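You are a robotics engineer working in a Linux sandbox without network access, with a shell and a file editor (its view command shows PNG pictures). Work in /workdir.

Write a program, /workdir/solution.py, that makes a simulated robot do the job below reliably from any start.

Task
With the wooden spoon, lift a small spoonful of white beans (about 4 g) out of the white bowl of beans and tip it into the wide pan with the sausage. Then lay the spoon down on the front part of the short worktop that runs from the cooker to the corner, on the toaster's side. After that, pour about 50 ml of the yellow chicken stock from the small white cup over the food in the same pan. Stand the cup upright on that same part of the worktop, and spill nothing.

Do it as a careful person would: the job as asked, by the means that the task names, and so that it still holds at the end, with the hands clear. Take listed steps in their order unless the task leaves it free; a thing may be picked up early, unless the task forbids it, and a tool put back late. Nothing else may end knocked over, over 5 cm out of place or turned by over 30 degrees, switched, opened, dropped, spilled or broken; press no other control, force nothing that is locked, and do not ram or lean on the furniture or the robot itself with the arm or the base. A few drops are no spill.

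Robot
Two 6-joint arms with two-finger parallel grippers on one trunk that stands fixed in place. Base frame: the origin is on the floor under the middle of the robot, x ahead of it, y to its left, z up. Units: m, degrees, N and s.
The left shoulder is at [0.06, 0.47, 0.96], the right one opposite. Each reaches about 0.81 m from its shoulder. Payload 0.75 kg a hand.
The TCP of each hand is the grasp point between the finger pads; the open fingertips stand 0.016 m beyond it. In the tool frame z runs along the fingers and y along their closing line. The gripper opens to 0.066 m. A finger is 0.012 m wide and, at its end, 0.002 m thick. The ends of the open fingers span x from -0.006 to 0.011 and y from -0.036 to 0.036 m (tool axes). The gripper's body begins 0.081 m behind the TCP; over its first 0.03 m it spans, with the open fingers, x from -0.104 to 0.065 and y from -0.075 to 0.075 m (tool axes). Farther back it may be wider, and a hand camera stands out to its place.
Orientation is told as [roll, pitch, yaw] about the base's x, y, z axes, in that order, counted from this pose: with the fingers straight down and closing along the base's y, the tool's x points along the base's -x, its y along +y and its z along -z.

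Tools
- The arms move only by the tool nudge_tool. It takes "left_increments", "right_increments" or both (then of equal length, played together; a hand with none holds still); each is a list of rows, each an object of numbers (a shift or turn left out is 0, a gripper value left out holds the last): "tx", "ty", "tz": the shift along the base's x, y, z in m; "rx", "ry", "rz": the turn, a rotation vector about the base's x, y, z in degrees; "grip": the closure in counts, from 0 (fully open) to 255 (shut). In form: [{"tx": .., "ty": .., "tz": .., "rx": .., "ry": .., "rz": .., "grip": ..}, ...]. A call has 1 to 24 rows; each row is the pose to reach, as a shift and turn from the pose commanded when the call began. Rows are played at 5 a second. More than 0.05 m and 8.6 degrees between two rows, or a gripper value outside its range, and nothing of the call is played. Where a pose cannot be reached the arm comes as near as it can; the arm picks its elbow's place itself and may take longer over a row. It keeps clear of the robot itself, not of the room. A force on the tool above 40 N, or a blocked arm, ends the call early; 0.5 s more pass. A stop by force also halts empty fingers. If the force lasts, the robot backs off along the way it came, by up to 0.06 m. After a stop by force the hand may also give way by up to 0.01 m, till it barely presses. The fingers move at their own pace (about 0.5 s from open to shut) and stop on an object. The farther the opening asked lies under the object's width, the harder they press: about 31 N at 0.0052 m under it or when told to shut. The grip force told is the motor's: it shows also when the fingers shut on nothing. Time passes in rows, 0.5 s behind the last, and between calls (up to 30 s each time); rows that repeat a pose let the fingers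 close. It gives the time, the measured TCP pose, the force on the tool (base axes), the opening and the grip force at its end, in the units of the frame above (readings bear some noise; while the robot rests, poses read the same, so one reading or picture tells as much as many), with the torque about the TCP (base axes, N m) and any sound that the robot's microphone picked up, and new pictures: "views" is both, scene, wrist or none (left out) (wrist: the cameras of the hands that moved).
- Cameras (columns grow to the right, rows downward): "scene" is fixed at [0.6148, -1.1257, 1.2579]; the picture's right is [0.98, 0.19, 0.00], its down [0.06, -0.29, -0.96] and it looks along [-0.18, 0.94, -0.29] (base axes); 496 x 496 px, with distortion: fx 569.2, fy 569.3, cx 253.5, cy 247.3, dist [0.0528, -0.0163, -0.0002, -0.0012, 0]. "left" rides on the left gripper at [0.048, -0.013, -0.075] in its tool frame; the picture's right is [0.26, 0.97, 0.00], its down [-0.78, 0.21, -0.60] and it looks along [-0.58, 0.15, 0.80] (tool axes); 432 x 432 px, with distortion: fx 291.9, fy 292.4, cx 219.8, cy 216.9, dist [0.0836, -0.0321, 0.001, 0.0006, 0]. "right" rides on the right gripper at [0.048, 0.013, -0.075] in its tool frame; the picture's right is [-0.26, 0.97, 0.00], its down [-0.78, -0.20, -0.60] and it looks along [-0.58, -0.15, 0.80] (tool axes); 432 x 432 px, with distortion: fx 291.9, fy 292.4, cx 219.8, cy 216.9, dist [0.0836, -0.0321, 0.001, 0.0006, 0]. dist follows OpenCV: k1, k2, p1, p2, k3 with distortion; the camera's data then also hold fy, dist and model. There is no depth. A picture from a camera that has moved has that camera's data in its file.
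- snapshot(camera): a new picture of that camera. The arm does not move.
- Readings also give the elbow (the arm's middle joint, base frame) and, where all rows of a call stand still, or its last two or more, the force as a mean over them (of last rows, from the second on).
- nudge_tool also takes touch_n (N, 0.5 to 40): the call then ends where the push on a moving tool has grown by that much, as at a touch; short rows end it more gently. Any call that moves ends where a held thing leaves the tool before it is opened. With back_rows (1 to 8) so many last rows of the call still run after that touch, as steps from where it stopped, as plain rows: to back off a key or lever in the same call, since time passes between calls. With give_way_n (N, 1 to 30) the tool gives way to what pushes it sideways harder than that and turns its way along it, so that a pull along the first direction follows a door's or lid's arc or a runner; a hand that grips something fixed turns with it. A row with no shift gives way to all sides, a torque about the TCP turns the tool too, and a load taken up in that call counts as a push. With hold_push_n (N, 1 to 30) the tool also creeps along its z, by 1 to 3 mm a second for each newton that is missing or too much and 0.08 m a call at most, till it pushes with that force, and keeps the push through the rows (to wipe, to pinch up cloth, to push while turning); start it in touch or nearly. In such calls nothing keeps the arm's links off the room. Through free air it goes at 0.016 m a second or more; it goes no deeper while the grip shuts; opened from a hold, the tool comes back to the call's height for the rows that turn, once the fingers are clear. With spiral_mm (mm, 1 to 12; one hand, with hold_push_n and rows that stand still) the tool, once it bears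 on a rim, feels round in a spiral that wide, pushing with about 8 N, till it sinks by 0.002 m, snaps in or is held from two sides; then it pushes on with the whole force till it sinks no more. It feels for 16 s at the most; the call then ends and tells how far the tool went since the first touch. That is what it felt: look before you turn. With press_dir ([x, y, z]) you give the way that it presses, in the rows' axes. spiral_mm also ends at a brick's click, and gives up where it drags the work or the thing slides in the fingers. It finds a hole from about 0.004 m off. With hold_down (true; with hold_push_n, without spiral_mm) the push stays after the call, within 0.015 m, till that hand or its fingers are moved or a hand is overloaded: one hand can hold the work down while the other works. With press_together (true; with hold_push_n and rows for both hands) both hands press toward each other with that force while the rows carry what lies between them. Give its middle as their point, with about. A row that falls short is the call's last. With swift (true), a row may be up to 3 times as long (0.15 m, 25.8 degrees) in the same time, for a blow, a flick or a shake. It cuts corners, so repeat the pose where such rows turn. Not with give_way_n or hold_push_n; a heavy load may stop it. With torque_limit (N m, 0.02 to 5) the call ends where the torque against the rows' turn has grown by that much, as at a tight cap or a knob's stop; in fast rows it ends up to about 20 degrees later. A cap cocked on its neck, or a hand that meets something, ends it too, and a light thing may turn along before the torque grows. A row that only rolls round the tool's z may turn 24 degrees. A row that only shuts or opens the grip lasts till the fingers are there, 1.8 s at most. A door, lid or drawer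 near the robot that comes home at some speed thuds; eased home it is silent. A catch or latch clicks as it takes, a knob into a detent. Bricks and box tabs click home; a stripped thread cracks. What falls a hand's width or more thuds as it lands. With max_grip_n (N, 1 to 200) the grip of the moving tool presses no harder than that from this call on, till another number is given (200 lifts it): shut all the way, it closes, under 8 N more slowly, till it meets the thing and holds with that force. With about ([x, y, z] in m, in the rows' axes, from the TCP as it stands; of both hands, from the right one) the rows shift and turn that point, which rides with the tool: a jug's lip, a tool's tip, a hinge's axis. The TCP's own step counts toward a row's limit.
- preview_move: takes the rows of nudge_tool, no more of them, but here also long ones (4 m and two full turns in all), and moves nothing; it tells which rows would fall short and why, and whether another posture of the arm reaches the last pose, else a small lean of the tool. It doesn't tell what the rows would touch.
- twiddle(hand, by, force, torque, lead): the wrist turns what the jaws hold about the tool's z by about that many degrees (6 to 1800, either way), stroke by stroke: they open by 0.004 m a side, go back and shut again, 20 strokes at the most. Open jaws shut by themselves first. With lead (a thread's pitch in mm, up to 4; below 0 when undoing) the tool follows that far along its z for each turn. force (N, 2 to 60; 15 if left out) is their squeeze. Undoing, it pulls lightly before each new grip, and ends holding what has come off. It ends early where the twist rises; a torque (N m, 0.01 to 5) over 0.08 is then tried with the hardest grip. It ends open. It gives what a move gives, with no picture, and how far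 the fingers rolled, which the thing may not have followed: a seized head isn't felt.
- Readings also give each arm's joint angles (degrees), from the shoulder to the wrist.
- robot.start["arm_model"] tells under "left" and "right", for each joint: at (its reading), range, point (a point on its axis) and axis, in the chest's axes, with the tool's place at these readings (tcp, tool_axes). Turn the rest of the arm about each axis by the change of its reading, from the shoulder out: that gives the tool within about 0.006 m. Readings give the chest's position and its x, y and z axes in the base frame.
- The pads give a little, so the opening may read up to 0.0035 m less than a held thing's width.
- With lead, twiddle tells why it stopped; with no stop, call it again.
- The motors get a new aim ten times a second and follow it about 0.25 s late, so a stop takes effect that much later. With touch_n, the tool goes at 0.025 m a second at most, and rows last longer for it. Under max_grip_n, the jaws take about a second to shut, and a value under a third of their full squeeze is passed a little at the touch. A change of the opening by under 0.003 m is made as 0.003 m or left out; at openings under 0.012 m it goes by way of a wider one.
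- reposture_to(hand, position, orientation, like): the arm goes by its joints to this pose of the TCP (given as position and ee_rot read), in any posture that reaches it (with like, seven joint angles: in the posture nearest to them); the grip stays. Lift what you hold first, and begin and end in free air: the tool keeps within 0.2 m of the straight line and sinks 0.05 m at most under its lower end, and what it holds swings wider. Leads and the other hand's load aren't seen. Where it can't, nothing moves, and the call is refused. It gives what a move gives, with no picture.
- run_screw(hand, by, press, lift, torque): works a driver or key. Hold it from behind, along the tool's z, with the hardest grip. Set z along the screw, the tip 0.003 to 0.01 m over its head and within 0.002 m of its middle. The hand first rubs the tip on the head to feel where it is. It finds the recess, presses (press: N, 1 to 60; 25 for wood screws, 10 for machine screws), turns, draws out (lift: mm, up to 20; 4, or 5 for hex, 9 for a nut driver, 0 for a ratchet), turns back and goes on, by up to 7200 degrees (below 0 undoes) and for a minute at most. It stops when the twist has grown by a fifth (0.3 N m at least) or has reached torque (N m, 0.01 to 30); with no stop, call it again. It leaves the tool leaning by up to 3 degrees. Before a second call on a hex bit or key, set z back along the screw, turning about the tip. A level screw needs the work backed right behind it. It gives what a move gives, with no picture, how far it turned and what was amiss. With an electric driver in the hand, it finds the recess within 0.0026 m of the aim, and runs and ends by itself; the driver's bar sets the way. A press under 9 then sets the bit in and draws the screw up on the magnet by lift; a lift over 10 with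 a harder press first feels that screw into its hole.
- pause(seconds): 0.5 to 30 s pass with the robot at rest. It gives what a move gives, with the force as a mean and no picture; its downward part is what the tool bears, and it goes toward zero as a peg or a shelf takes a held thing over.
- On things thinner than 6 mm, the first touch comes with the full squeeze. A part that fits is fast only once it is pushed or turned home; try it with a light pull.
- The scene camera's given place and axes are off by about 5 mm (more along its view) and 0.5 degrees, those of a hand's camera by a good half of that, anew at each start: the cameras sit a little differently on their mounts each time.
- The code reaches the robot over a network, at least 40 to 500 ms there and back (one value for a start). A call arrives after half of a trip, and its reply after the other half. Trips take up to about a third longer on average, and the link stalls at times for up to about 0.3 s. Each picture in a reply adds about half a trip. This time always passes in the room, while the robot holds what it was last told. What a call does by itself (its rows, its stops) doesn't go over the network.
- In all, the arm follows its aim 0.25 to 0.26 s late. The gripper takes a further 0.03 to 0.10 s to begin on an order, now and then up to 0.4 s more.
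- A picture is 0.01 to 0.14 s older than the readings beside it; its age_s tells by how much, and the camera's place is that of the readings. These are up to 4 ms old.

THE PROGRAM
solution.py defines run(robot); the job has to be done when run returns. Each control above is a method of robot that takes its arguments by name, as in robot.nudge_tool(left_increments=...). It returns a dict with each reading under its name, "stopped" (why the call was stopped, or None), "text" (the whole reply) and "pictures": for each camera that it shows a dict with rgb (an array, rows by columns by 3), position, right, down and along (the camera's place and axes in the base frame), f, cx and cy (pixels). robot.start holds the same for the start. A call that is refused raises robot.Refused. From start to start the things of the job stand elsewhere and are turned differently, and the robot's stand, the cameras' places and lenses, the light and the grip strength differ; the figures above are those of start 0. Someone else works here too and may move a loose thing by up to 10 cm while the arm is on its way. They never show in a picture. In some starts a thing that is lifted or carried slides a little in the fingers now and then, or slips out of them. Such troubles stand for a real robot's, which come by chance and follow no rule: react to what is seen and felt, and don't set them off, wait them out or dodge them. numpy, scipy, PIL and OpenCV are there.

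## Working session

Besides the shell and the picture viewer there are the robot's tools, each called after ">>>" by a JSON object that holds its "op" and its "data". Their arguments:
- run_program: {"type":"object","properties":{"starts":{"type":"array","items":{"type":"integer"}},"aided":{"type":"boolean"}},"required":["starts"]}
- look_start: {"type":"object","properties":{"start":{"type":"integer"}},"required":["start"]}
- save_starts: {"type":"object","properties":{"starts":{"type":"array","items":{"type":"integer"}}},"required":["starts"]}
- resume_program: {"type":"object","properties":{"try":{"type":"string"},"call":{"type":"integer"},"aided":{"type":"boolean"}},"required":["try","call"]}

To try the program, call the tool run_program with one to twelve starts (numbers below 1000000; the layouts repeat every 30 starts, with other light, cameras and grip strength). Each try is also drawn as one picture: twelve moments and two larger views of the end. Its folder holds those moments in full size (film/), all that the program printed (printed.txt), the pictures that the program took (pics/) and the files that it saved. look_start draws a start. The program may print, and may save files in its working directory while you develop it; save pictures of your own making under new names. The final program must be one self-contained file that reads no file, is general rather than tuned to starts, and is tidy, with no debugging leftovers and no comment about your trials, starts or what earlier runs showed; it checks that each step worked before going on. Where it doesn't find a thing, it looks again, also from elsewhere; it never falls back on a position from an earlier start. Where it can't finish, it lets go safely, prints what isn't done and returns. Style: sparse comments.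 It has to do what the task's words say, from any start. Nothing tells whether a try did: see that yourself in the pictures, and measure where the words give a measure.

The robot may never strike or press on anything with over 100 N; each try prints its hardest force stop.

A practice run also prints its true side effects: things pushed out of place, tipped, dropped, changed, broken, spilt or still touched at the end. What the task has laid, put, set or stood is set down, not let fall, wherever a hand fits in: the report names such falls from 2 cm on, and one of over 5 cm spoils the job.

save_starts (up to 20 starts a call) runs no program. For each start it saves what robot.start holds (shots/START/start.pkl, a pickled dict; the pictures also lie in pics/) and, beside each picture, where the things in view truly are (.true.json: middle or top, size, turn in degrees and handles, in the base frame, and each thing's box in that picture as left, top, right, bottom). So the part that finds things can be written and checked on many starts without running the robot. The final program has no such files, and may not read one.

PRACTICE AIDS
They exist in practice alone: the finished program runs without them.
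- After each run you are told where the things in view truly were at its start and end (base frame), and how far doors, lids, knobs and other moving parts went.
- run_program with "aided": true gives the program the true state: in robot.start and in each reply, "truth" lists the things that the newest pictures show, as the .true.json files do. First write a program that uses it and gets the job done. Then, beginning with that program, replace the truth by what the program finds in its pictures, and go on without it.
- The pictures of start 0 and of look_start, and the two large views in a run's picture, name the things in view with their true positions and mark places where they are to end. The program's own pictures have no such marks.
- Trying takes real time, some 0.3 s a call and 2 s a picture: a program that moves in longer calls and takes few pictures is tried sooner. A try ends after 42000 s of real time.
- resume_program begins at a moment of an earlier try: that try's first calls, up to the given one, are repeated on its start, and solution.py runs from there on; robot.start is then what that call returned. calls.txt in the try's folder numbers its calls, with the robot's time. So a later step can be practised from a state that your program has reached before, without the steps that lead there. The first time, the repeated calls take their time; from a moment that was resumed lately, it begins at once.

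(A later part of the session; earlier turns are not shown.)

```bash
cd /workdir && cat src/30_arm.py src/40_job.py
```

```text
# ---------------------------------------------------------------- moving

OPEN, SHUT = 0, 255
FRICTION = np.array([0.15, 0.85, 0.45, 0.2, 0.2, 0.1])


def counts_for(opening):
    return round(SHUT * (1 - opening / 0.066))


def between(a, b, step=0.03, degrees=6.0):
    """Poses on the straight way from a to b, without a."""
    shift, w = b[0] - a[0], rotvec(b[1] @ a[1].T)
    n = int(np.ceil(max(1, np.linalg.norm(shift) / step, np.linalg.norm(w) / degrees)))
    return [(a[0] + shift * k / n, spin(w * k / n) @ a[1]) for k in range(1, n + 1)]


def raised(pose, by):
    return pose[0] + Z * by, pose[1]


def backed(pose, by):
    return pose[0] - pose[1][:, 2] * by, pose[1]


class Arm:
    """An arm, moved in true poses."""

    def __init__(self, robot, side):
        self.robot, self.side, self.reply, self.model = robot, side, robot.start, Model(side)
        self.lead, self.trim = np.zeros(6), np.zeros(6)
        self.home, self.holds = self.read, None
        self.start_anew()

    def start_anew(self):
        self.order = self.read
        self.aimed = inverse(self.side, *self.order)

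    @property
    def read(self):
        return read_pose(self.reply, self.side)

    @property
    def pose(self):
        return self.model.true(*self.read)

    @property
    def goal(self):
        return self.model.true(*forward(self.side, self.aimed))

    @property
    def width(self):
        return self.reply[self.side + '_width']

    def follow(self, poses, grip=(), free=True, **touch):
        """Play the poses as rows, leading the joints by their friction and sag."""
        if not self.model.reaches(*poses, spare=-4):
            raise Trouble('a pose is out of reach')
        orders, last = [], self.order
        for pose in poses:
            q = self.model.joints(*pose)
            self.lead = np.clip(self.lead + 2 * (q - self.aimed), -FRICTION, FRICTION)
            self.aimed = q
            orders += between(last, forward(self.side, q + self.lead + self.trim), 0.048, 8.4)
            last = orders[-1]
        for first in range(0, len(orders), 24):
            part = orders[first:first + 24]
            rows = [dict(zip(('tx', 'ty', 'tz', 'rx', 'ry', 'rz'),
                             np.r_[p - self.order[0], rotvec(R @ self.order[1].T)].tolist())) for p, R in part]
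            for row, counts in zip(rows, np.ravel(grip)):
                row['grip'] = int(counts)
            self.reply = self.robot.nudge_tool(**{self.side + '_increments': rows}, **touch)
            self.order = part[-1]
            log('move', self.reply, side=self.side, aimed=self.aimed, order=self.order, x=self.model.x, shift=self.model.camera_shift)  #D
            stopped = self.reply['stopped'] or ('out of reach' in self.reply['text'] and 'the arm fell short')
            if stopped:
                note('stopped:', self.reply['stopped'], [s for s in self.reply['text'].split('\n') if 'reach' in s])  #D
                self.start_anew()
                if touch:
                    return
                raise (Lost if 'left the tool' in stopped else Trouble)(stopped)
        if free:
            self.trim = np.clip(self.trim + 0.7 * (self.aimed - inverse(self.side, *self.read)), -3, 3)
        note('   err', np.round((self.pose[0] - self.goal[0]) * 1000, 1), np.round(rotvec(self.pose[1] @ self.goal[1].T), 1), self.reply[self.side + '_wrist_force'], self.width)  #D

    def go(self, *poses, step=0.03, degrees=6.0, **options):
        """Move through the poses in straight lines."""
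        poses = [self.goal, *poses]
        self.follow([p for a, b in zip(poses, poses[1:]) for p in between(a, b, step, degrees)], **options)

    def swing(self, pose, **options):
        """Move to the pose joint by joint, well above everything."""
        start, end = self.aimed, self.model.joints(*pose)
        if np.allclose(start, end, atol=0.3) and not options:
            return
        n = max(len(between(self.goal, pose, 0.036, 7.0)), int(np.abs(end - start).max() / 7))
        self.follow([self.model.true(*forward(self.side, q)) for q in np.linspace(start, end, n + 1)[1:]], **options)

    def carry(self, pose, clear, pace=1.0):
        """Move a load smoothly round the shoulder to the pose, in as low a bow as leaves each pose clear."""
        start, base = self.goal, SHOULDER[self.side]
        a, b = (backed(end, HAND)[0] - base for end in (start, pose))
        sweep, reach = bearing(b) - bearing(a), max(np.linalg.norm(a), np.linalg.norm(b), 0.555)
        b, short = turn(Z, -sweep) @ b, rotvec(turn(Z, -sweep) @ pose[1] @ start[1].T)
        turns = [short, short - 360 * unit(short)] if np.linalg.norm(short) > 150 else [short]
        for bow, tuck, lag, w in product(np.arange(0, 0.13, 0.02), (0, 0.04, 0.08, 0.12), (1, 0.5, 2), turns):
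            span = apart(start[0], pose[0]) + abs(start[0] - pose[0])[2] + 2 * bow + tuck
            poses, n = [], int(max(span / 0.02, np.linalg.norm(w) / 4 * max(lag, 1 / lag)) / pace)
            for s in 0.5 - 0.5 * np.cos(np.linspace(0, np.pi, n + 4)[1:]):
                wrist = a + (b - a) * s + (Z * bow - level(bearing(a)) * tuck) * np.sin(np.pi * s)
                wrist[:2] *= min(1, np.sqrt(max(reach ** 2 - wrist[2] ** 2, 0.01)) / np.hypot(*wrist[:2]))
                R = turn(Z, sweep * s) @ spin(w * s ** lag) @ start[1]
                poses.append(backed((base + turn(Z, sweep * s) @ wrist, R), -HAND))
            if self.model.reaches(*poses, spare=-2) and all(map(clear, poses)):
                return self.follow(poses)
        raise Trouble('there is no free way to carry the load')

    def rise(self):
        """Go straight up, over the things on the worktop."""
        p, R = self.goal
        self.go((at_height(p, max(p[2], TOP + 0.13)), R), step=0.02)

    def go_home(self):
        self.swing(self.model.true(*self.home))

    def settle(self, within=0.001, tries=4):
        """Trim the order till the readings show the hand at its goal."""
        for _ in range(tries):
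            (p, R), goal = self.pose, self.goal
            if np.linalg.norm(p - goal[0]) < within and np.linalg.norm(rotvec(R @ goal[1].T)) < 600 * within:
                break
            self.follow([goal])

    def set_grip(self, counts):
        self.follow([self.goal] * 3, grip=counts, free=False)
        return self.width

    def let_go(self, counts):
        """Ease the fingers off what they hold, then open them to these counts."""
        steps = [counts_for(self.width + more) for more in (-0.001, 0.0025, 0.006, 0.0095)]
        self.follow([self.goal] * 10, grip=np.repeat([*steps, counts], 2), free=False)

    def sight(self, distance, ahead):
        """The point in the tool frame that the camera shows so far off, so far ahead of the fingers' way."""
        eye = np.array([0.05, 0.013 if self.side == 'right' else -0.013, -0.073])
        return eye + unit([-ahead, -7.7 * eye[1], 1]) * distance

    def gaze(self, target, heading, distance, lean=0, ahead=0.45):
        """The steepest pose in reach that shows the target, by default between the open fingertips."""
        for R in (aim(heading, lean + more) for more in range(0, 75, 3)):
            pose = target - R @ self.sight(distance, ahead), R
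            if self.model.reaches(pose):
                return pose
        raise Trouble('no view of the place is in reach')

    def look(self):
        shot = self.robot.snapshot(camera=self.side)
        log('look', {**self.reply, **shot}, side=self.side, x=self.model.x, shift=self.model.camera_shift)  #D
        return Picture({**self.reply, 'pictures': shot['pictures']}, self.model)


# ---------------------------------------------------------------- the job

SURVEY = [(np.array(p), aim(*angles)) for p, angles in (
    ((0.33, -0.36, 1.15), (0, -6)), ((0.33, -0.27, 1.10), (-40, 0)), ((0.36, -0.2, 1.10), (-70, 10)),
    ((0.38, -0.33, 1.12), (-30, -15)), ((0.28, -0.42, 1.07), (15, 10)), ((0.33, -0.55, 1.10), (65, 0, 10)),
    ((0.33, -0.2, 1.15), (45, -5)))]
PAN_VIEWS = [(np.array(p), aim(*angles)) for p, angles in (
    ((0.33, -0.08, 1.16), (45, 18)), ((0.29, -0.14, 1.19), (52, 22)), ((0.37, -0.16, 1.17), (65, 22)),
    ((0.25, -0.1, 1.17), (30, 22)))]
FINDERS = {'spoon': find_spoon, 'bowl': find_bowl, 'cup': find_cup, 'pan': find_pan}


def radial(p, side='right'):
    return bearing(p - SHOULDER[side])


def middle(found):
    return found[0] - found[1] * 0.06 if isinstance(found, tuple) else found


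class Cook:
    """The two arms and what is known of the room."""

    def __init__(self, robot):
        self.robot, self.arm, self.helper = robot, Arm(robot, 'right'), Arm(robot, 'left')
        self.room = self.tint = self.post = self.pan_picture = None

    def survey(self):
        arm = self.arm
        pictures = [Picture(arm.reply, arm.model)]
        self.tint = pictures[0].tint()
        for shift in (0, 0.04):
            for p, R in SURVEY:
                arm.swing((p + X * shift, R))
                pictures.append(arm.look())
                tag('survey')  #D
            model, linked = calibrate_joints(pictures, self.tint, calibrate_fingers(pictures, arm.model))
            edges = find_edges(pictures, self.tint)
            note('model', linked, model.x, edges)  #D
            if linked >= 6 and edges:
                break
        else:
            raise Trouble('the worktop was not recognised')
        arm.model, self.room = model, Room(*edges)
        names = 'spoon', 'bowl', 'cup'
        for name in names:
            sightings = (FINDERS[name](picture, self.tint) for picture in pictures)
            setattr(self.room, name, next((found for found in sightings if found is not None), None))
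        for name in names:
            if getattr(self.room, name) is None:
                self.locate(name)
        self.sight_pan()

    def sight_pan(self):
        """Locate the pan, and picture it with the left hand to notice later if it was moved."""
        self.locate('pan')
        self.post = self.helper.gaze(self.room.pan, radial(self.room.pan, 'left') - 10, 0.38, 20, 0.25)
        self.helper.swing(self.post)
        self.pan_picture = self.helper.look()

    def pan_moved(self):
        self.helper.swing(self.post)
        picture = self.helper.look()
        tag('post')  #D
        shift = food_shift(self.pan_picture, picture, self.room.pan)
        if shift.any():
            self.room.pan, self.pan_picture = self.room.pan + shift, picture
        return shift.any()

    def views_of(self, spot, heading, ways):
        for aside, distance in ways:
            try:
                yield self.arm.gaze(at_height(spot, 0.96), heading + aside, distance, -3)
            except Trouble:
                pass

    def views(self, name):
        """Poses from which to look for the thing: where it was last seen, then all over the worktop."""
        room, known = self.room, getattr(self.room, name)
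        if name == 'pan':
            yield from PAN_VIEWS + SURVEY
            return
        if known is not None:
            heading = bearing(known[1]) if name == 'spoon' else radial(known)
            yield from self.views_of(middle(known), heading, ((0, 0.2), (-35, 0.23), (35, 0.23)))
        yield from SURVEY
        for along, deep in product(np.arange(0.04, 0.5, 0.085), (0.21, 0.1)):
            spot = np.array([room.front + deep, room.side - along, TOP])
            yield from self.views_of(spot, radial(spot), [(0, 0.23)])

    def locate(self, name):
        """Look for the thing; tells the picture that showed it."""
        for pose in self.views(name):
            if not self.arm.model.reaches(pose, spare=-4):
                continue
            self.arm.swing(pose, grip=OPEN)
            picture = self.arm.look()
            found = FINDERS[name](picture, self.tint)
            tag(name); note(name, found)  #D
            if found is not None:
                setattr(self.room, name, found)
                return picture
        raise Trouble(f'the {name} is not to be seen')

    def watch(self, name):
        """Look at the thing till two looks agree; tells the last picture."""
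        last = None
        for _ in range(6):
            picture = self.locate(name)
            place = middle(getattr(self.room, name))
            if last is not None and apart(place, last) < 0.004:
                return picture
            last = place
        raise Trouble(f'the {name} does not stay in one place')


class Chore:
    """Work with a thing in the right hand; points(pose) wraps hand and thing."""

    def __init__(self, cook):
        self.cook, self.arm, self.helper, self.room = cook, cook.arm, cook.helper, cook.room

    def clear(self, pose, margin, skip=()):
        return self.room.sunk(self.points(pose), margin, skip) <= 0

    def fits(self, poses, margin, skip=()):
        return self.arm.model.reaches(*poses) and all(self.clear(pose, margin, skip) for pose in poses)

    def carry(self, pose, pace=1.0):
        """Carry the thing to the pose, no nearer to anything than at the two ends."""
        margin = next((m for m in (0.01, 0.005, 0) if all(self.clear(end, m + 0.001) for end in (self.arm.goal, pose))), -0.01)
        self.arm.carry(pose, lambda passed: self.clear(passed, margin), pace)
```

```bash
cd /workdir && cat src/50_beans.py
```

```text
class Beans(Chore):
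    """Spooning from the bowl."""

    WANTED = 4  # a bean weighs a gram
    LEVER, LEAN = 0.11, 20
    CARRY, RIM = 1.04, TOP + BOWL_HEIGHT
    TIP = head_rim(0.0)
    SHAPE = np.vstack([head_rim(np.radians(np.arange(0, 360, 30))), [0, 0, -0.008],
                       box(np.linspace(HEAD_LENGTH / 2 - SPOON_LENGTH, -0.04, 18), (-0.005, 0.005), -0.005)])

    def __init__(self, cook):
        super().__init__(cook)
        self.seat = self.level = None
        self.load, self.served, self.steepest, self.askew = 0, 0, 46, False

    def holding(self, point, heading, pitch=0, roll=0, part=np.zeros(3), seat=None):
        """The hand's pose that puts this part of the spoon at the point."""
        at, axes = seat_pose(self.seat if seat is None else seat)
        R = turn(Z, heading) @ turn(Y, pitch) @ turn(X, roll)
        return point - R @ part - R @ axes.T @ at, R @ axes.T

    def points(self, pose):
        return placed(pose, np.vstack([hand_shape(0.012), placed(seat_pose(self.seat), self.SHAPE)]))

    def gauge(self):
        """Find the bowl and how high the beans lie in it."""
        arm, room = self.arm, self.room
        for aside in (55, -40, 30):
            first = self.cook.watch('bowl')
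            arm.swing(arm.gaze(room.bowl + Z * 0.05, radial(room.bowl) + aside, 0.2, -3))
            self.level = bean_level([first, arm.look()], room.bowl)
            if self.level is not None:
                return
        raise Trouble('the beans are not to be seen')

    def plan_pinch(self):
        """The seat and the opening with which the fingers have room round the lying handle."""
        head, way = self.room.spoon
        skip = ['spoon', 'bowl'] if head[2] > self.RIM else ['spoon']
        seats = [np.array([lever, 0, 0.01, 0, 0, roll]) for lever in np.arange(0.07, 0.175, 0.01) for roll in range(-30, 31, 10)]
        seats.sort(key=lambda seat: abs(seat[0] - self.LEVER) + abs(seat[5]) / 450)
        for margin, tried in ((0.012, 5), (0.006, 25), (0.002, None)):
            for seat, opening in product(seats[:tried], (0.04, 0.024)):
                grip = self.holding(head - Z * 0.006, bearing(way), seat=seat)
                if (self.room.sunk(placed(grip, hand_shape(opening)), margin, skip) <= 0
                        and self.arm.model.reaches(grip, raised(grip, 0.11), spare=0)):
                    note('pinch', margin, seat, opening)  #D
                    return seat, opening
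        raise Trouble('there is no room for the fingers at the spoon')

    def close_in(self):
        """Bring the open fingers round the handle, looking on the way; tells whether the spoon stayed put."""
        arm, room = self.arm, self.room
        self.seat, opening = self.plan_pinch()
        for height in (0.11, 0.07, 0.025):
            head, way = room.spoon
            if height < 0.07 and opening < 0.04:
                arm.set_grip(counts_for(opening))
            pose = self.holding(head + Z * (height - 0.006), bearing(way))
            arm.swing(pose, grip=counts_for(0.04)) if height > 0.1 else arm.go(pose)
            arm.settle(0.003, 1)
            picture = arm.look()
            found, shift = find_spoon(picture, self.cook.tint), handle_shift(picture, self.cook.tint, head, way)
            tag('spoon'); note('spoon', height, found and found[0] - head, shift)  #D
            if found is None and shift is None:
                return False
            room.spoon = found or (head + shift, way)
            if np.linalg.norm(room.spoon[0] - head) > 0.01:
                return False
        grip = self.holding(room.spoon[0] - Z * 0.006, bearing(room.spoon[1]))
        arm.go(raised(grip, 0.008), step=0.012)
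        arm.settle(0.0015, 2)
        arm.go(grip, step=0.004, free=False)
        return True

    def take(self):
        """Pinch the lying handle and lift the spoon."""
        arm, room = self.arm, self.room
        for _ in range(5):
            self.cook.watch('spoon')
            if self.close_in():
                opening = arm.width
                if 0.006 < arm.set_grip(SHUT) < 0.014:
                    (p, R), across, room.spoon = raised(arm.goal, 0.01), np.cross(Z, room.spoon[1]), None
                    arm.holds, self.load = self, 0
                    free = ((p + across * d, R) for d in (0, 0.01, -0.01, 0.02, -0.02))
                    p, R = next((pose for pose in free if self.fits([pose], 0.008)), (p, R))
                    arm.go((p, R), (at_height(p, self.CARRY + 0.015), R), step=0.015)
                    self.check_seat(True)
                    return
                arm.set_grip(counts_for(opening))
            arm.rise()
        raise Trouble('the spoon could not be gripped')

    def check_seat(self, anew=False, picture=None):
        """Look how the spoon sits in the fingers; tells whether it has slid."""
        seat, seen = fit_seat(picture or self.arm.look(), self.cook.tint, self.seat)
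        tag('seat', seat=self.seat, bowl=self.room.bowl, pan=self.room.pan, at=traceback.extract_stack()[-2].name); note('seat', anew, seat, seen, self.arm.width); true_tip(self, seat)  #D
        self.askew = seen < 0.5 or abs(seat[5] - self.seat[5]) > (16 if anew or picture else 25) or self.arm.width < 0.0045
        slid = seen >= 0.5 and (anew or (np.abs(seat - self.seat)[2:4] > [0.003, 2.5]).any())
        if slid:
            self.seat = np.r_[self.seat[:2], seat[2:4], self.seat[4:]]
        return slid

    def sits_well(self, within=8):
        lever, _, depth, lean, _, roll = self.seat
        return (not self.askew and self.arm.width > 0.0053 and depth < 0.005
                and (lever, roll) == (self.LEVER, 0) and abs(lean - self.LEAN) < within)

    def sight_bowl(self):
        """Look past the spoon's handle whether the bowl is still in its place, else find it from higher up."""
        arm, room = self.arm, self.room
        for distance in (0.19, 0.26, 0.28, 0.3, 0.26, 0.3):
            ways = product((0, -10, -20, -30)[:1 if self.load else 4], (0, 0.03, 0.06), (70, 55, 40, 85, 20, 0))
            views = ((room.bowl + Z * BOWL_HEIGHT - X * back, self.holding(Z, heading, pitch)[1]) for pitch, back, heading in ways)
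            poses = ((target - R @ arm.sight(distance, 0.15), R) for target, R in views)
            self.carry(next((pose for pose in poses if self.fits([pose], 0.012)), arm.goal))
            picture = arm.look()
            found, seen = fit_china(picture, room.bowl, BOWL_SHAPE, 0.012)
            tag('bowl', bowl=room.bowl); note('bowl', distance, found - room.bowl, seen)  #D
            found = found if seen > 0.25 else find_bowl(picture, self.cook.tint, 0.3)
            if found is not None:
                moved, room.bowl = apart(found, room.bowl), found
                if moved < 0.005:
                    self.check_seat(picture=picture)
                    return
        raise Trouble('the bowl is not to be seen')

    def plan_rest(self, seat):
        """Where the spoon can lie across the bowl's rim: the middle of its head, and its heading."""
        bowl = self.room.bowl
        for margin in (0.02, 0.012, 0.006, 0.002):
            for heading, aside in product(sorted(range(-130, 141, 5), key=lambda h: abs(h - 65)), (0.005, 0.015, 0.03)):
                head = at_height(bowl + level(heading) * 0.12 + level(heading + 90) * aside * np.sign(heading), self.RIM + 0.007)
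                poses = [self.holding(head + Z * h, heading, seat=s) for h in (0, 0.035) for s in (self.seat, seat)]
                if self.fits(poses[:1], margin, ['bowl']) and self.arm.model.reaches(*poses):
                    note('rest', margin, heading, aside)  #D
                    return head, heading
        raise Trouble('there is no room to rest the spoon on the bowl')

    def reseat(self):
        """Rest the spoon across the bowl and take its handle deep between the fingers."""
        arm = self.arm
        seat = np.array([self.LEVER, 0, 0.001, self.LEAN, 0, 0])
        head, heading = self.plan_rest(seat)
        self.carry(self.holding(head + Z * 0.035, heading))
        self.check_seat()
        arm.go(self.holding(head + Z * 0.008, heading), step=0.015)
        arm.settle(0.0015, 2)
        arm.go(self.holding(head, heading), step=0.004, free=False)
        arm.set_grip(200)
        if abs(self.seat[0] - self.LEVER) > 0.005 or self.seat[5]:
            arm.set_grip(175)
        self.seat = seat
        arm.go(self.holding(head - Z * 0.002, heading), step=0.006, degrees=4)
        arm.settle(0.0015, 2)
        arm.set_grip(SHUT)
        arm.go(self.holding(head + Z * 0.035, heading), step=0.012)
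        self.check_seat(True)

    def dig(self, heading, keys):
        """Poses for the spoon's tip at so far past the bowl's middle, so high and so steep."""
        return [self.holding(at_height(self.room.bowl + level(heading) * u, z), heading, min(pitch, self.steepest),
                             part=self.TIP) for u, z, pitch in keys]

    def stroke(self, size):
        """The tip slides in along the spoon's own line, since a push from the side turns it in the fingers."""
        top, low = self.level, max(self.level - 0.013 - 0.002 * size, TOP + 0.014)
        under, end = top - low - 0.021, min(0.034 + 0.004 * size, 0.038)
        return ((-0.027, top + 0.014, 46), (under, (top + 2 * low) / 3 + 0.003, 42), ((under + end) / 2, low, 36),
                (end, low + 0.003, 31), (end + 0.002, top, 21), (end, top + 0.025, 10), (end, self.RIM + 0.02, 3))

    def rocking(self, heading):
        spot = at_height(self.room.bowl - level(heading) * 0.005, self.RIM + 0.022)
        return [self.holding(spot, heading, 5, roll) for roll in (10, -10, 0)]

    def over_bowl(self, heading):
        return self.holding(at_height(self.room.bowl, self.CARRY - 0.01), heading)

    def hover(self):
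        """Bring the level spoon over the bowl, in a heading that leaves room for the work there; tells that heading."""
        keys = (*self.stroke(6), (0.01, self.RIM - 0.004, 34))
        for margin, self.steepest in ((0.02, 46), (0.008, 46), (0.004, 42), (0.001, 38), (-0.004, 35)):
            for heading in sorted(range(-120, 131, 5), key=lambda h: abs(h - 60)):
                if self.fits([*self.dig(heading, keys), *self.rocking(heading), self.over_bowl(heading)], margin, ['bowl']):
                    note('HOVER', margin, self.steepest, heading)  #D
                    self.carry(self.over_bowl(heading))
                    return heading
        raise Trouble('there is no room to spoon from the bowl')

    def scoop(self, heading, size):
        arm, keys = self.arm, self.stroke(size)
        arm.go(*self.dig(heading, keys[:1]), step=0.015, degrees=5)
        if self.check_seat():
            arm.go(*self.dig(heading, keys[:1]))
        arm.settle(0.0015, 2)
        self.load = self.WANTED
        arm.go(*self.dig(heading, keys[1:]), step=0.005, degrees=2.5, free=False)
        self.check_seat()

    def shed(self, heading, pitch):
        """Rock and dip the spoon over the bowl, so that loose beans fall back."""
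        rocking = [pose for pose in self.rocking(heading) if self.arm.model.reaches(pose, spare=-2)]
        self.arm.go(*rocking, *self.dig(heading, [(0.02, self.RIM + 0.01, pitch / 2)]), step=0.012, degrees=5)
        dips = self.dig(heading, [(0.01, self.RIM - 0.004, dip) for dip in np.arange(pitch, pitch / 2, -2)])
        self.arm.go(*[next((dip for dip in dips if self.arm.model.reaches(dip, spare=-2)), dips[-1])] * 3, step=0.01, degrees=3)
        self.arm.go(*self.dig(heading, [(0.03, self.RIM + 0.02, 0)]), self.over_bowl(heading), step=0.012, degrees=5)
        if self.check_seat():
            self.arm.go(self.over_bowl(heading), step=0.012, degrees=5)

    def empty(self):
        """Turn the spoon over in the bowl, so that all beans on it run back."""
        if not self.load:
            return
        heading = self.hover()
        for margin, (pitch, roll), side in product((0.012, 0.004), ((50, 55), (35, 65), (60, 35), (62, 0), (50, 0)), (1, -1)):
            poses = [self.holding(at_height(self.room.bowl, self.CARRY - 0.01 - 0.03 * s) - level(heading) * 0.012 * s,
                                  heading, pitch * s, side * roll * s) for s in np.linspace(0, 1, 7)]
            if self.fits(poses, margin, ['bowl']):
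                note('EMPTY', margin, pitch, side * roll)  #D
                self.arm.go(*poses, poses[-1], degrees=5)
                self.arm.go(*poses[::-1], degrees=8)
                self.load = 0
                return
        raise Trouble('there is no room to empty the spoon')

    def station(self):
        """The place over the pan, as near its middle as the level spoon gets, where the beans are counted."""
        out = radial(self.room.pan)
        for back in np.arange(0.02, 0.2, 0.01):
            spot = at_height(self.room.pan - level(out) * back, self.CARRY)
            if self.arm.model.reaches(self.holding(spot, out), spare=3):
                return spot
        raise Trouble('the pan is out of reach')

    def plan_tip(self, station):
        """Poses that lower the spoon and turn it over, so that the beans land beside the loose heap in the pan's middle."""
        pan, out, plans = self.room.pan, radial(station), []
        shares = [(s, 0) for s in (0.25, 0.5, 0.75, 1)] + [(1, s) for s in np.linspace(0.2, 1, 5)]
        for around, aside, pitch, side in product(range(100, 201, 10), (0, 20, 40), (0, 11, 22), (1, -1)):
            head = at_height(pan + level(out - side * around) * 0.118 - level(out - side * (aside + 90 - pitch)) * 0.036, 0.97)
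            poses = [self.holding(station + (head - station) * s, out - side * aside * s, pitch * s, side * 70 * roll)
                     for s, roll in shares]
            poses = [raised(pose, max(0, self.room.sunk(self.points(pose), 0.018))) for pose in poses]
            if apart(head, pan) < 0.125 and self.arm.model.reaches(*poses):
                height = np.mean([placed(pose, seat_pose(self.seat)[0])[2] for pose in poses[-4:]])
                plans.append((height + 0.5 * apart(head, pan) + 0.0001 * aside, poses))
                plans[-1] += ((around, aside, pitch, side, apart(head, pan) * 100, height * 100),)  #D
        if not plans:
            raise Trouble('the pan is out of reach')
        note('TIP', len(plans), np.round(min(plans, key=lambda plan: plan[0])[2], 1).tolist())  #D
        return min(plans, key=lambda plan: plan[0])[1]

    def overlook(self, spot):
        """The left hand's pose for a view down on the spoon's head."""
        for lean in range(45, 75, 5):
            R = aim(radial(spot, 'left'), lean) @ turn(Z, 140)
            pose = at_height(spot, self.CARRY) - R @ self.helper.sight(0.25, 0.6), R
            if self.helper.model.reaches(pose):
                return pose
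        raise Trouble('no view of the spoon is in reach')

    def to_station(self):
        spot = self.station()
        self.carry(self.holding(spot, radial(spot)))

    def count(self):
        """Hold the spoon over the pan and count its beans with the left hand's camera."""
        for aside in (0, 0.03, -0.03):
            self.helper.swing(self.overlook(self.station() + X * aside))
            self.to_station()
            at, axes = seat_pose(self.seat)
            dish = find_dish(self.helper.look(), placed(self.arm.pose, at), self.arm.pose[1] @ axes)
            tag('count', D=0.001, S=0, head=placed(self.arm.pose, at), R=self.arm.pose[1] @ axes, pan=self.room.pan)  #D
            if dish is not None:
                self.load = round(count_beans(dish))
                return
        raise Trouble('the beans on the spoon are not to be seen')

    def mend_grip(self):
        """Seat the spoon anew; where it has rolled or is not made out, lay it down and pick it up first."""
        self.empty()
        if self.askew:
            note('RESET')  #D
            self.set_down()
            self.take()
            self.sight_bowl()
        self.reseat()

    def fill(self):
        """Spoon till the load is right; a load that is a little too large gets one steeper dip first."""
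        size, scoops, trim = 0, 0, False
        for _ in range(40):
            self.sight_bowl()
            trim = not trim and 0 < self.load - self.WANTED <= 2 and self.sits_well(12)
            if not trim and not self.sits_well():
                self.mend_grip()
            elif not trim and self.load > 1:
                self.empty()
            heading = self.hover()
            if not trim:
                self.scoop(heading, size)
            if self.sits_well(14):
                self.shed(heading, 35 if trim else 30)
            if not self.sits_well(14):
                self.empty()
                continue
            self.count()
            note('COUNT', not trim, round(size * 10), 35 if trim else 30, self.load)  #D
            scoops += not trim
            if abs(self.load - self.WANTED) <= (0 if scoops < 9 else 1 if scoops < 20 else 2):
                return
            if not trim:
                size = np.clip(size + np.clip((self.WANTED + 0.5 - self.load) / 3, -1, 1), -3, 6)
        raise Trouble('no spoonful of the right size could be had')

    def tip(self):
        """Turn the spoon over in the pan, and again if beans are seen to stay on it."""
        full = self.load
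        for _ in range(2):
            while self.cook.pan_moved():
                self.to_station()
            start, poses = self.arm.goal, self.plan_tip(self.station())
            self.served = full
            self.arm.go(*poses, *poses[-1:] * 3, step=0.015, degrees=5)
            self.load = 0
            self.arm.go(*poses[::-1], start, degrees=8)
            self.count()
            self.served = max(0, full - self.load)
            if not self.load:
                return
        if self.load > 1:
            raise Trouble('beans stay on the spoon')

    def serve(self):
        """Bring a spoonful of beans from the bowl into the pan."""
        if self.served:
            return
        if self.arm.holds is None:
            self.gauge()
            self.take()
        self.fill()
        self.tip()

    def put_away(self):
        """Lay the spoon down, and look that it lies on the worktop's front part."""
        for _ in range(3):
            if self.arm.holds:
                self.set_down()
            self.cook.locate('spoon')
            head, way = self.room.spoon
            note('LAID', head, way)  #D
            if head[2] < self.RIM and self.room.on_front(head + way * (HEAD_LENGTH - SPOON_LENGTH) / 2):
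                return
            self.take()
        raise Trouble('the spoon does not lie in its place')

    def set_down(self):
        """Lay the spoon on a free spot of the worktop's front part."""
        arm, room = self.arm, self.room
        self.empty()
        self.check_seat()
        spots = Grid(room.front + 0.045, room.front + 0.23, room.side - 0.41, room.side - 0.165, 0.015).points(TOP + 0.008)
        spots = sorted(spots.reshape(-1, 3), key=lambda s: apart(s, np.array([room.front + 0.06, room.side - 0.28, 0])))
        for margin, heading, spot in product((0.025, 0.012, 0.005, 0.001), (90, 80, 100, 65), spots):
            head = spot + level(heading) * (SPOON_LENGTH - HEAD_LENGTH) / 2
            pose = self.holding(head, heading)
            if (self.fits([pose, raised(pose, self.CARRY - TOP)], margin) and self.points(pose)[:, 0].min() > room.front - 0.03
                    and room.sunk(placed(pose, hand_shape(0.024)), margin / 2) <= 0):
                break
        else:
            raise Trouble('there is no room for the spoon on the worktop')
        self.carry(self.holding(at_height(head, self.CARRY), heading))
        arm.go(self.holding(head + Z * 0.04, heading), step=0.02)
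        self.check_seat()
        pose = self.holding(head, heading)
        pose = raised(pose, TOP - placed(pose, hand_shape(0.01))[:, 2].min())
        arm.go(raised(pose, 0.008), step=0.012)
        arm.settle(0.0015, 2)
        arm.go(pose, step=0.004, free=False)
        arm.let_go(counts_for(0.024))
        arm.holds, room.spoon = None, (at_height(head, TOP + HEAD_HEIGHT), level(heading))
        arm.go(raised(pose, 0.12), step=0.02)
```

```bash
cd /workdir && cat src/10_core.py; cat tools/holdeval.py; cat tools/postpour.py; ls runs | tail -30; ls -la sets | head -30; nproc
```

```text
"""Spoon beans into the pan, pour stock over them, and put spoon and cup back on the worktop.

The right arm does the work. It first calibrates its joints on the worktop's speckle, so that
everything after is measured by its camera and planned in one consistent frame. The left hand's
camera counts the beans on the spoon and keeps an eye on the pan.
"""
from itertools import product

import cv2
import numpy as np
from scipy.ndimage import binary_fill_holes, map_coordinates
from scipy.optimize import brentq, least_squares
from scipy.spatial.transform import Rotation

X, Y, Z = np.eye(3)
DOWN = np.diag([-1.0, 1.0, -1.0])

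SHOULDER = {'right': np.array([0.06, -0.47, 0.96]), 'left': np.array([0.06, 0.47, 0.96])}
UPPER_ARM, CRANK, FOREARM, HAND = 0.3059, 11.31, 0.3, 0.2
# Narrower than the joints' ranges: a stretched elbow reads false forces and a straight wrist flips.
JOINT_LOW = np.array([-172, -100, 48, -120, 16, -168.0])
JOINT_HIGH = np.array([172, 68, 170, 120, 122, 168.0])

TOP = 0.914


class Trouble(Exception):
    """A step did not work."""


class Lost(Trouble):
    """The held thing left the fingers."""


def unit(v):
    v = np.asarray(v, float)
    return v / np.linalg.norm(v, axis=-1, keepdims=True)


def spin(rotvec):
    return cv2.Rodrigues(np.radians(np.asarray(rotvec, float)))[0]


def turn(axis, degrees):
    return spin(degrees * np.asarray(axis))


def rotvec(R):
    return Rotation.from_matrix(R).as_rotvec(degrees=True)


def level(heading):
    return np.array([np.cos(np.radians(heading)), np.sin(np.radians(heading)), 0.0])


def bearing(v):
    return np.degrees(np.arctan2(v[1], v[0]))


def apart(a, b):
    return np.linalg.norm((a - b)[..., :2], axis=-1)


def at_height(p, z):
    return np.array([p[0], p[1], z])


def aim(heading, lean=0.0, roll=0.0):
    """Tool axes with the camera facing the heading and the fingers leaning that way."""
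    return turn(Z, heading) @ turn(X, roll) @ turn(Y, -lean) @ DOWN


def ring(centre, radius, n=72, ahead=0.0):
    t = np.arange(n) * 2 * np.pi / n + ahead
    return centre + radius * np.stack([np.cos(t), np.sin(t), 0 * t], 1)


# ---------------------------------------------------------------- kinematics

def forward(side, q):
    upper = turn(Z, q[0]) @ turn(Y, q[1])
    fore = upper @ turn(Y, q[2])
    R = fore @ Rotation.from_euler('ZYZ', q[3:], degrees=True).as_matrix()
    return SHOULDER[side] + upper @ turn(Y, CRANK) @ Z * UPPER_ARM + fore @ Z * FOREARM + R @ Z * HAND, R


def inverse(side, p, R):
    w = p - R[:, 2] * HAND - SHOULDER[side]
    c = np.clip((w @ w - UPPER_ARM ** 2 - FOREARM ** 2) / (2 * UPPER_ARM * FOREARM), -1, 1)
    bend = np.arccos(c)
    rise = np.arctan2(np.hypot(w[0], w[1]), w[2]) - np.arctan2(FOREARM * np.sin(bend), UPPER_ARM + FOREARM * c)
    q = [bearing(w), np.degrees(rise) - CRANK, np.degrees(bend) + CRANK]
    M = (turn(Z, q[0]) @ turn(Y, q[1] + q[2])).T @ R
    return np.r_[q, np.degrees([np.arctan2(M[1, 2], M[0, 2]), np.arccos(np.clip(M[2, 2], -1, 1)),
                                np.arctan2(M[2, 1], -M[2, 0])])]


class Model:
    """How the hand and its camera truly lie against the motors' readings."""

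    # joints 2 to 6 (degrees), camera tilt (degrees), tool shift and height of the stand (m)
    SPREAD = np.array([0.6, 0.8, 3.0, 1.2, 3.0, 0.3, 0.3, 0.004, 0.003, 0.005, 0.008])

    def __init__(self, side, x=np.zeros(11), camera_shift=np.zeros(3)):
        self.side, self.x, self.camera_shift = side, x, camera_shift
        self.offsets, self.camera_tilt = np.r_[0, x[:5]], spin([x[5], x[6], 0])
        self.tool_shift, self.lift = x[7:10], x[10] * Z

    def true(self, p, R):
        p, R = forward(self.side, inverse(self.side, p, R) + self.offsets)
        return p + R @ self.tool_shift + self.lift, R

    def joints(self, p, R):
        return inverse(self.side, p - R @ self.tool_shift - self.lift, R) - self.offsets

    def reaches(self, *poses, spare=2.0):
        joints = (self.joints(*pose) for pose in poses)
        return all((q > JOINT_LOW + spare).all() and (q < JOINT_HIGH - spare).all() for q in joints)


def read_pose(reply, side):
    R = Rotation.from_euler('xyz', reply[side + '_ee_rot'], degrees=True).as_matrix() @ DOWN
    return np.array(reply[side + '_position'], float), R


# ---------------------------------------------------------------- pictures

class Picture:
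    """A picture of a hand's camera, placed in the room by the model."""

    def __init__(self, reply, model):
        self.lens = lens = reply['pictures'][model.side]
        self.rgb = np.asarray(lens['rgb'], np.float32)
        self.read = p, R = read_pose(reply, model.side)
        self.width = reply[model.side + '_width']
        axes = Rotation.from_matrix(np.array([lens['right'], lens['down'], lens['along']]).T).as_matrix()
        self.mount = R.T @ (np.asarray(lens['position']) - p), R.T @ axes
        self.place(model)

    def place(self, model, slip=np.zeros(6)):
        p, R = model.true(*self.read)
        self.hand = p, R = p + slip[:3], spin(slip[3:]) @ R
        self.eye = p + R @ (self.mount[0] + model.camera_shift)
        self.axes = R @ model.camera_tilt @ self.mount[1]

    def from_tool(self, points):
        return self.hand[0] + np.asarray(points) @ self.hand[1].T

    def to_tool(self, points):
        return (np.asarray(points) - self.hand[0]) @ self.hand[1]

    def project(self, points):
        v = (np.asarray(points) - self.eye) @ self.axes
        depth = np.maximum(v[..., 2], 1e-4)
        x, y = v[..., 0] / depth, v[..., 1] / depth
        k1, k2, p1, p2 = self.lens['dist'][:4]
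        r2 = np.minimum(x * x + y * y, 2.0)
        g = 1 + k1 * r2 + k2 * r2 * r2
        u = self.lens['f'] * (x * g + 2 * p1 * x * y + p2 * (r2 + 2 * x * x)) + self.lens['cx']
        w = self.lens['fy'] * (y * g + p1 * (r2 + 2 * y * y) + 2 * p2 * x * y) + self.lens['cy']
        return np.clip(np.stack([u, w], -1), -5000, 5000)

    def rays(self, pixels):
        lens = self.lens
        K = np.array([[lens['f'], 0, lens['cx']], [0, lens['fy'], lens['cy']], [0, 0, 1.0]])
        xy = cv2.undistortPoints(np.asarray(pixels, float).reshape(-1, 1, 2), K, np.asarray(lens['dist'], float))
        return np.c_[xy[:, 0], np.ones(len(xy))] @ self.axes.T

    def on_plane(self, pixels, z):
        rays = self.rays(pixels)
        return self.eye + rays * ((z - self.eye[2]) / np.minimum(rays[:, 2], -1e-3))[:, None]

    def sample(self, image, points):
        return cv2.remap(np.asarray(image, np.float32), self.project(points).astype(np.float32), None, cv2.INTER_LINEAR)

    def colours(self, tint, blur=0.8):
        """Brightness, redness and yellowness, the last two as log ratios against the worktop's tint."""
        r, g, b = np.moveaxis(cv2.GaussianBlur(self.rgb, (0, 0), blur) + 6, 2, 0)
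        return (r + g + b) / 3 - 6, np.log(r / g) - tint[0], np.log(g / b) - tint[1]

    def tint(self):
        light, red, yellow = self.colours((0, 0))
        bright = light > 0.6 * np.percentile(light, 95)
        return np.array([np.median(red[bright]), np.median(yellow[bright])])


class Grid:
    """A level raster over the room; rows run along y and columns along x."""

    def __init__(self, x0, x1, y0, y1, step):
        self.origin, self.step = np.array([x0, y0]), step
        self.xy = np.stack(np.meshgrid(np.arange(x0, x1, step), np.arange(y0, y1, step)), -1)

    def points(self, z):
        return np.dstack([self.xy, np.full(self.xy.shape[:2], z)])

    def place(self, cells, z):
        xy = self.origin + self.step * np.asarray(cells, float)
        return np.concatenate([xy, np.full(xy.shape[:-1] + (1,), z)], -1)


def shrink(mask, n):
    return cv2.erode(mask.astype(np.uint8), cv2.getStructuringElement(cv2.MORPH_ELLIPSE, (n, n))) > 0


def grow(mask, n):
    return cv2.dilate(mask.astype(np.uint8), cv2.getStructuringElement(cv2.MORPH_ELLIPSE, (n, n))) > 0


def blobs(mask, least):
    """Masks of the connected parts with at least so many cells, the largest first."""
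    n, labels, stats, _ = cv2.connectedComponentsWithStats(mask.astype(np.uint8))
    order = sorted(range(1, n), key=lambda i: -stats[i, cv2.CC_STAT_AREA])
    return [labels == i for i in order if stats[i, cv2.CC_STAT_AREA] >= least]


def cells(mask):
    return np.argwhere(mask)[:, ::-1].astype(float)


def contrast(image, on, ahead, reach, aside=0):
    """For rows of outline pixels: by how much the image is higher on the left of their way."""
    way = unit(ahead - on + 1e-9)
    leftward = np.stack([way[..., 1], -way[..., 0]], -1)
    left, right = (cv2.remap(image, (on + by * leftward).astype(np.float32), None, cv2.INTER_LINEAR,
                             borderValue=np.nan) for by in (aside + reach, aside - reach))
    return np.nan_to_num(left - right)


def lattice(middle, spans, counts):
    return middle + np.stack(np.meshgrid(*map(np.linspace, np.negative(spans), spans, counts)), -1).reshape(-1, len(spans))


def fit_outline(image, outline, x, spread, reaches, least, usable=None, signed=True):
    """Adjust x till outline(x) lies on the image's edges.

    outline(x) gives pixels on the edge and pixels a little farther along it, with the higher values on the
    left of that way. Returns x and, for each point, whether an edge of at least that slope was met there.
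    """
    start = x = np.asarray(x, float)
    for reach in reaches:
        on, ahead = outline(x)
        way = unit(ahead - on + 1e-9)
        normal = np.stack([way[:, 1], -way[:, 0]], 1)
        steps = np.arange(-reach, reach + 0.01, 0.25)
        probes = on[:, None] + steps[:, None] * normal[:, None]
        slope = 4 * np.gradient(map_coordinates(image, [probes[..., 1], probes[..., 0]], order=1, cval=np.nan), axis=1)
        slope = cv2.GaussianBlur(np.nan_to_num(slope), (7, 1), 1.5)
        slope = slope if signed else np.abs(slope)
        best = (slope * (1 - 0.4 * (steps / reach) ** 2)).argmax(1)
        found = on + steps[best, None] * normal
        good = (slope[np.arange(len(on)), best] > least) & (best > 0) & (best < len(steps) - 1)
        if usable is not None:
            good &= map_coordinates(usable.astype(np.uint8), [found[:, 1], found[:, 0]], order=0) > 0

        def misses(v):
            return ((outline(v)[0] - found) * normal).sum(1)

        def misfit(v, soft=max(0.5, reach / 4 * (reach > 5))):
            miss = misses(v)[good] / soft
            return np.r_[soft * np.sign(miss) * np.sqrt(np.log1p(miss ** 2)), 0.5 * (v - start) / spread]

        x = least_squares(misfit, x, x_scale=spread).x
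    return x, good & (np.abs(misses(x)) < 1.2)


# ---------------------------------------------------------------- calibration

WORKTOP = Grid(0.22, 0.78, -0.85, -0.05, 0.00125)
PATCH = 13


def stone(picture, tint):
    light, red, yellow = picture.colours(tint, 1.0)
    return shrink(grow((light > 45) & (np.abs(red) < 0.08) & (np.abs(yellow) < 0.12), 5), 9)


def speckle(picture, tint):
    """The worktop's texture as seen from straight above, and where it is visible."""
    points = WORKTOP.points(TOP)
    sight = points - picture.eye
    near = (sight ** 2).sum(2) / np.abs(sight[..., 2]) < 0.9
    seen = ((picture.sample(stone(picture, tint), points) > 0.99) & near).astype(np.float32)
    texture = picture.sample(np.log(picture.rgb.mean(2) + 6), points)
    texture -= cv2.GaussianBlur(texture * seen, (0, 0), 6) / (cv2.GaussianBlur(seen, (0, 0), 6) + 1e-6)
    return cv2.GaussianBlur(texture * seen, (0, 0), 0.9) * seen, seen


def match_speckle(a, b, reach):
    """Cells of two speckle maps that show the same spot."""
    size, edge = 2 * PATCH + 1, PATCH + reach
    both = (cv2.blur(a[1], (size, size)) > 0.85) & (cv2.blur(b[1], (size, size)) > (0.85 if reach < 10 else 0.3))
    pairs = []
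    for row in range(edge, both.shape[0] - edge, 11):
        for col in range(edge, both.shape[1] - edge, 11):
            if not both[row, col]:
                continue
            score = cv2.matchTemplate(b[0][row - edge:row + edge + 1, col - edge:col + edge + 1],
                                      a[0][row - PATCH:row + PATCH + 1, col - PATCH:col + PATCH + 1],
                                      cv2.TM_CCOEFF_NORMED)
            _, peak, _, (i, j) = cv2.minMaxLoc(score)
            if peak > 0.55 and 0 < i < 2 * reach and 0 < j < 2 * reach:
                fine = [0.5 * (lo - hi) / (lo - 2 * peak + hi - 1e-9) for lo, hi in
                        ((score[j, i - 1], score[j, i + 1]), (score[j - 1, i], score[j + 1, i]))]
                pairs.append((col, row, col + i - reach + fine[0], row + j - reach + fine[1]))
    pairs = np.array(pairs, float).reshape(-1, 4)
    if len(pairs) < 14:
        return pairs[:0]
    _, agree = cv2.findHomography(pairs[:, :2], pairs[:, 2:], cv2.RANSAC, 1.5 if reach > 10 else 0.7)
    return pairs[agree[:, 0] > 0] if agree is not None and agree.sum() >= 14 else pairs[:0]


def calibrate_joints(pictures, tint, model):
    """Fit the model so that all pictures agree on the worktop; also tells how many pictures took part."""
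    spread = np.r_[Model.SPREAD, np.tile([0.0004] * 3 + [0.08] * 3, len(pictures))]
    x = np.r_[model.x, np.zeros(6 * len(pictures))] / spread

    def place_all(v):
        placed = Model(model.side, (v * spread)[:11], model.camera_shift)
        for picture, slip in zip(pictures, (v * spread)[11:].reshape(-1, 6)):
            picture.place(placed, slip)
        return placed

    for reach in (36, 8, 4):
        place_all(x)
        maps = [speckle(picture, tint) for picture in pictures]
        links = []
        for i in range(len(pictures)):
            for j in range(max(0, i - 2) if reach > 10 else 0, i):
                pairs = match_speckle(maps[i], maps[j], reach)
                if len(pairs):
                    pairs = pairs[::len(pairs) // 40 + 1]
                    links.append([(k, (WORKTOP.place(c, TOP) - pictures[k].eye) @ pictures[k].axes)
                                  for k, c in ((i, pairs[:, :2]), (j, pairs[:, 2:]))])
        if not links:
            return model, 0

        def spots(k, rays):
            rays = rays @ pictures[k].axes.T
            return pictures[k].eye[:2] + rays[:, :2] * (TOP - pictures[k].eye[2]) / rays[:, 2:]

        def misfit(v):
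            place_all(v)
            gaps = np.concatenate([(spots(*a) - spots(*b)).ravel() for a, b in links]) / 0.0004
            return np.r_[gaps / (1 + gaps ** 2 / 4) ** 0.25, v]

        x = least_squares(misfit, x, max_nfev=12).x
    return place_all(x), len({k for link in links for k, _ in link})


def calibrate_fingers(pictures, model):
    """Find the camera's place against the open fingertips, which stay dark in every picture."""
    picture = pictures[-1]
    image = np.mean([np.minimum(p.rgb.mean(2), 100) for p in pictures], 0)
    image = cv2.GaussianBlur(image.astype(np.float32), (0, 0), 0.8)
    half = picture.width / 2 - 0.0005
    corners = np.array([[0.011, half + 0.0125, 0.005], [0.011, half, 0.016], [0.001, half, 0.016],
                        [-0.0048, half, -0.010]])
    t = np.linspace(0.15, 0.85, 10)[:, None]
    sides = [(a, b) for c in (corners[::-1], corners * [1, -1, 1]) for a, b in zip(c, c[1:])]
    on, ahead = (np.vstack([a + (b - a) * (t + d) for a, b in sides]) for d in (0, 0.01))

    def outline(shift):
        return picture.project(picture.from_tool(on - shift)), picture.project(picture.from_tool(ahead - shift))

    shift, good = fit_outline(image, outline, np.zeros(3), np.full(3, 0.004), (22, 10, 4, 3), 3.0)
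    note('fingers', np.round(shift * 1000, 1), good.mean())  #D
    if good.mean() < 0.5:
        return model
    x = model.x.copy()
    x[7:10] -= shift
    return Model(model.side, x, model.camera_shift + shift)
exec(open('/workdir/tools/dev.py').read())
import multiprocessing as mp
cv2.setNumThreads(1); note=lambda *a:None
def one(f):
    out=[os.path.basename(f)[5:-4]]; T=[]
    for l in pickle.load(open(f,'rb')):
        if l['tag'] not in('straddle','held'): continue
        p=l['reply']['pictures']['right']; p['rgb']=cv2.imdecode(p['rgb'],1); P=pic(l); lean=np.degrees(np.arccos(-P.hand[1][2,2])); t=time.time()
        if l['tag']=='straddle': h,g=fit_hold(P,np.array([0,0,(lean-55)*0.0003,lean,0]),(0.012,0.007,0.008,1.5,0.75)); first=True; out.append(f'\n  S{lean:.0f}')
        elif first: h,g=fit_hold(P,np.r_[h[0],-0.0005,h[2:4],0],(0.006,0.002,0.005,3,1.5)); first=False
        else: h,g=fit_hold(P,h,(0.012,0.0004,0.045,18,0.75))
        T.append(time.time()-t)
        out.append(f'{h[0]*1000:.0f},{h[2]*1000:.0f},a{h[3]:.0f}g{g*10:.0f}')
    return ' '.join(out)+(f' t{np.max(T):.1f}' if T else '')
with mp.Pool(2) as pool: print('\n'.join(pool.map(one,sorted(glob.glob('/workdir/sets/hold_'+(sys.argv[1] if len(sys.argv)>1 else '')+'*')))))
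import glob,json,os,sys,numpy as np
num=lambda f:int(os.path.basename(f).split('_')[0])
for r in [r for a in sys.argv[1:] for r in sorted(glob.glob(f'/workdir/runs/{a}*'))]:
    fs=[f for f in sorted(glob.glob(r+'/pics/*.png'),key=num) if num(f)]; C=[l.split() for l in open(r+'/calls.txt')]; C=[c for c in C if len(c)>3 and c[0].isdigit()]
    snaps=[i for i,c in enumerate(C) if c[3]=='snapshot']
    if len(snaps)!=len(fs): continue
    hit=[]
    for i,f in zip(snaps,fs):
        j=json.load(open(f[:-3]+'json'))
        if f.endswith('right.png') and j['position'][1]>-0.12 and j['position'][2]<1.13 and j['right'][2]>0.55: hit.append(i)
    if not hit: continue
    t=[float(c[1]) for c in C]; i=hit[0]
    print(os.path.basename(r).replace('_start','/'),f'{t[-1]-t[i]:.0f}s',*([f'{t[k]-t[k-1]:.1f}' for k in range(i+1,min(len(t),i+22)) if C[k][3]!='snapshot'] if r[-12:-9]=='038' else []),end='\n' if r[-12:-9]=='038' else '; ')
035_start158
035_start159
035_start160
036_start154
037_start161
037_start162
037_start163
037_start164
037_start165
037_start166
037_start167
037_start168
037_start169
037_start170
037_start171
037_start172
038_start173
038_start174
038_start175
038_start176
038_start177
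038_start178
038_start179
038_start180
038_start181
038_start182
038_start183
038_start184
039_start183
040_start183
total 305820
drwxr-xr-x  2 agent agent      4096 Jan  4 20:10 .
drwxr-xr-x 19 agent agent      4096 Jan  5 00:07 ..
-rw-r--r--  1 agent agent     16749 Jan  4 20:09 cal.pkl
-rw-r--r--  1 agent agent 101399149 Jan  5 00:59 dishes.pkl
-rw-r--r--  1 agent agent  42696309 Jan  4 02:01 gauges.pkl
-rw-r--r--  1 agent agent    293772 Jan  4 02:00 hold_026_start0.pkl
-rw-r--r--  1 agent agent         5 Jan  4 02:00 hold_026_start10.pkl
-rw-r--r--  1 agent agent    874568 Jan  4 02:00 hold_026_start14.pkl
-rw-r--r--  1 agent agent   1233652 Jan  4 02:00 hold_026_start2.pkl
-rw-r--r--  1 agent agent   1062713 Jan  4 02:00 hold_026_start22.pkl
-rw-r--r--  1 agent agent    429050 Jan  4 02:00 hold_026_start3.pkl
-rw-r--r--  1 agent agent   1111796 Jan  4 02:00 hold_026_start7.pkl
-rw-r--r--  1 agent agent   2022781 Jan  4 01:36 hold_028_start0.pkl
-rw-r--r--  1 agent agent    824583 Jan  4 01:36 hold_028_start10.pkl
-rw-r--r--  1 agent agent   1794917 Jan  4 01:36 hold_028_start3.pkl
-rw-r--r--  1 agent agent   1342956 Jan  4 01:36 hold_028_start31.pkl
-rw-r--r--  1 agent agent         5 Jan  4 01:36 hold_028_start36.pkl
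-rw-r--r--  1 agent agent   1725094 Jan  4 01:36 hold_028_start45.pkl
-rw-r--r--  1 agent agent   5367607 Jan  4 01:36 hold_028_start46.pkl
-rw-r--r--  1 agent agent    778615 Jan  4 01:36 hold_028_start53.pkl
-rw-r--r--  1 agent agent   1098036 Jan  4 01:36 hold_028_start58.pkl
-rw-r--r--  1 agent agent   1342858 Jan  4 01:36 hold_028_start9.pkl
-rw-r--r--  1 agent agent    795650 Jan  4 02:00 hold_029_start0.pkl
-rw-r--r--  1 agent agent    716571 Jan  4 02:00 hold_029_start10.pkl
-rw-r--r--  1 agent agent    684518 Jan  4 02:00 hold_029_start36.pkl
-rw-r--r--  1 agent agent   1716228 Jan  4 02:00 hold_029_start45.pkl
-rw-r--r--  1 agent agent    954327 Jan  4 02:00 hold_029_start46.pkl
-rw-r--r--  1 agent agent    994615 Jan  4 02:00 hold_029_start49.pkl
-rw-r--r--  1 agent agent    930767 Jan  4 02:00 hold_029_start67.pkl
2
```

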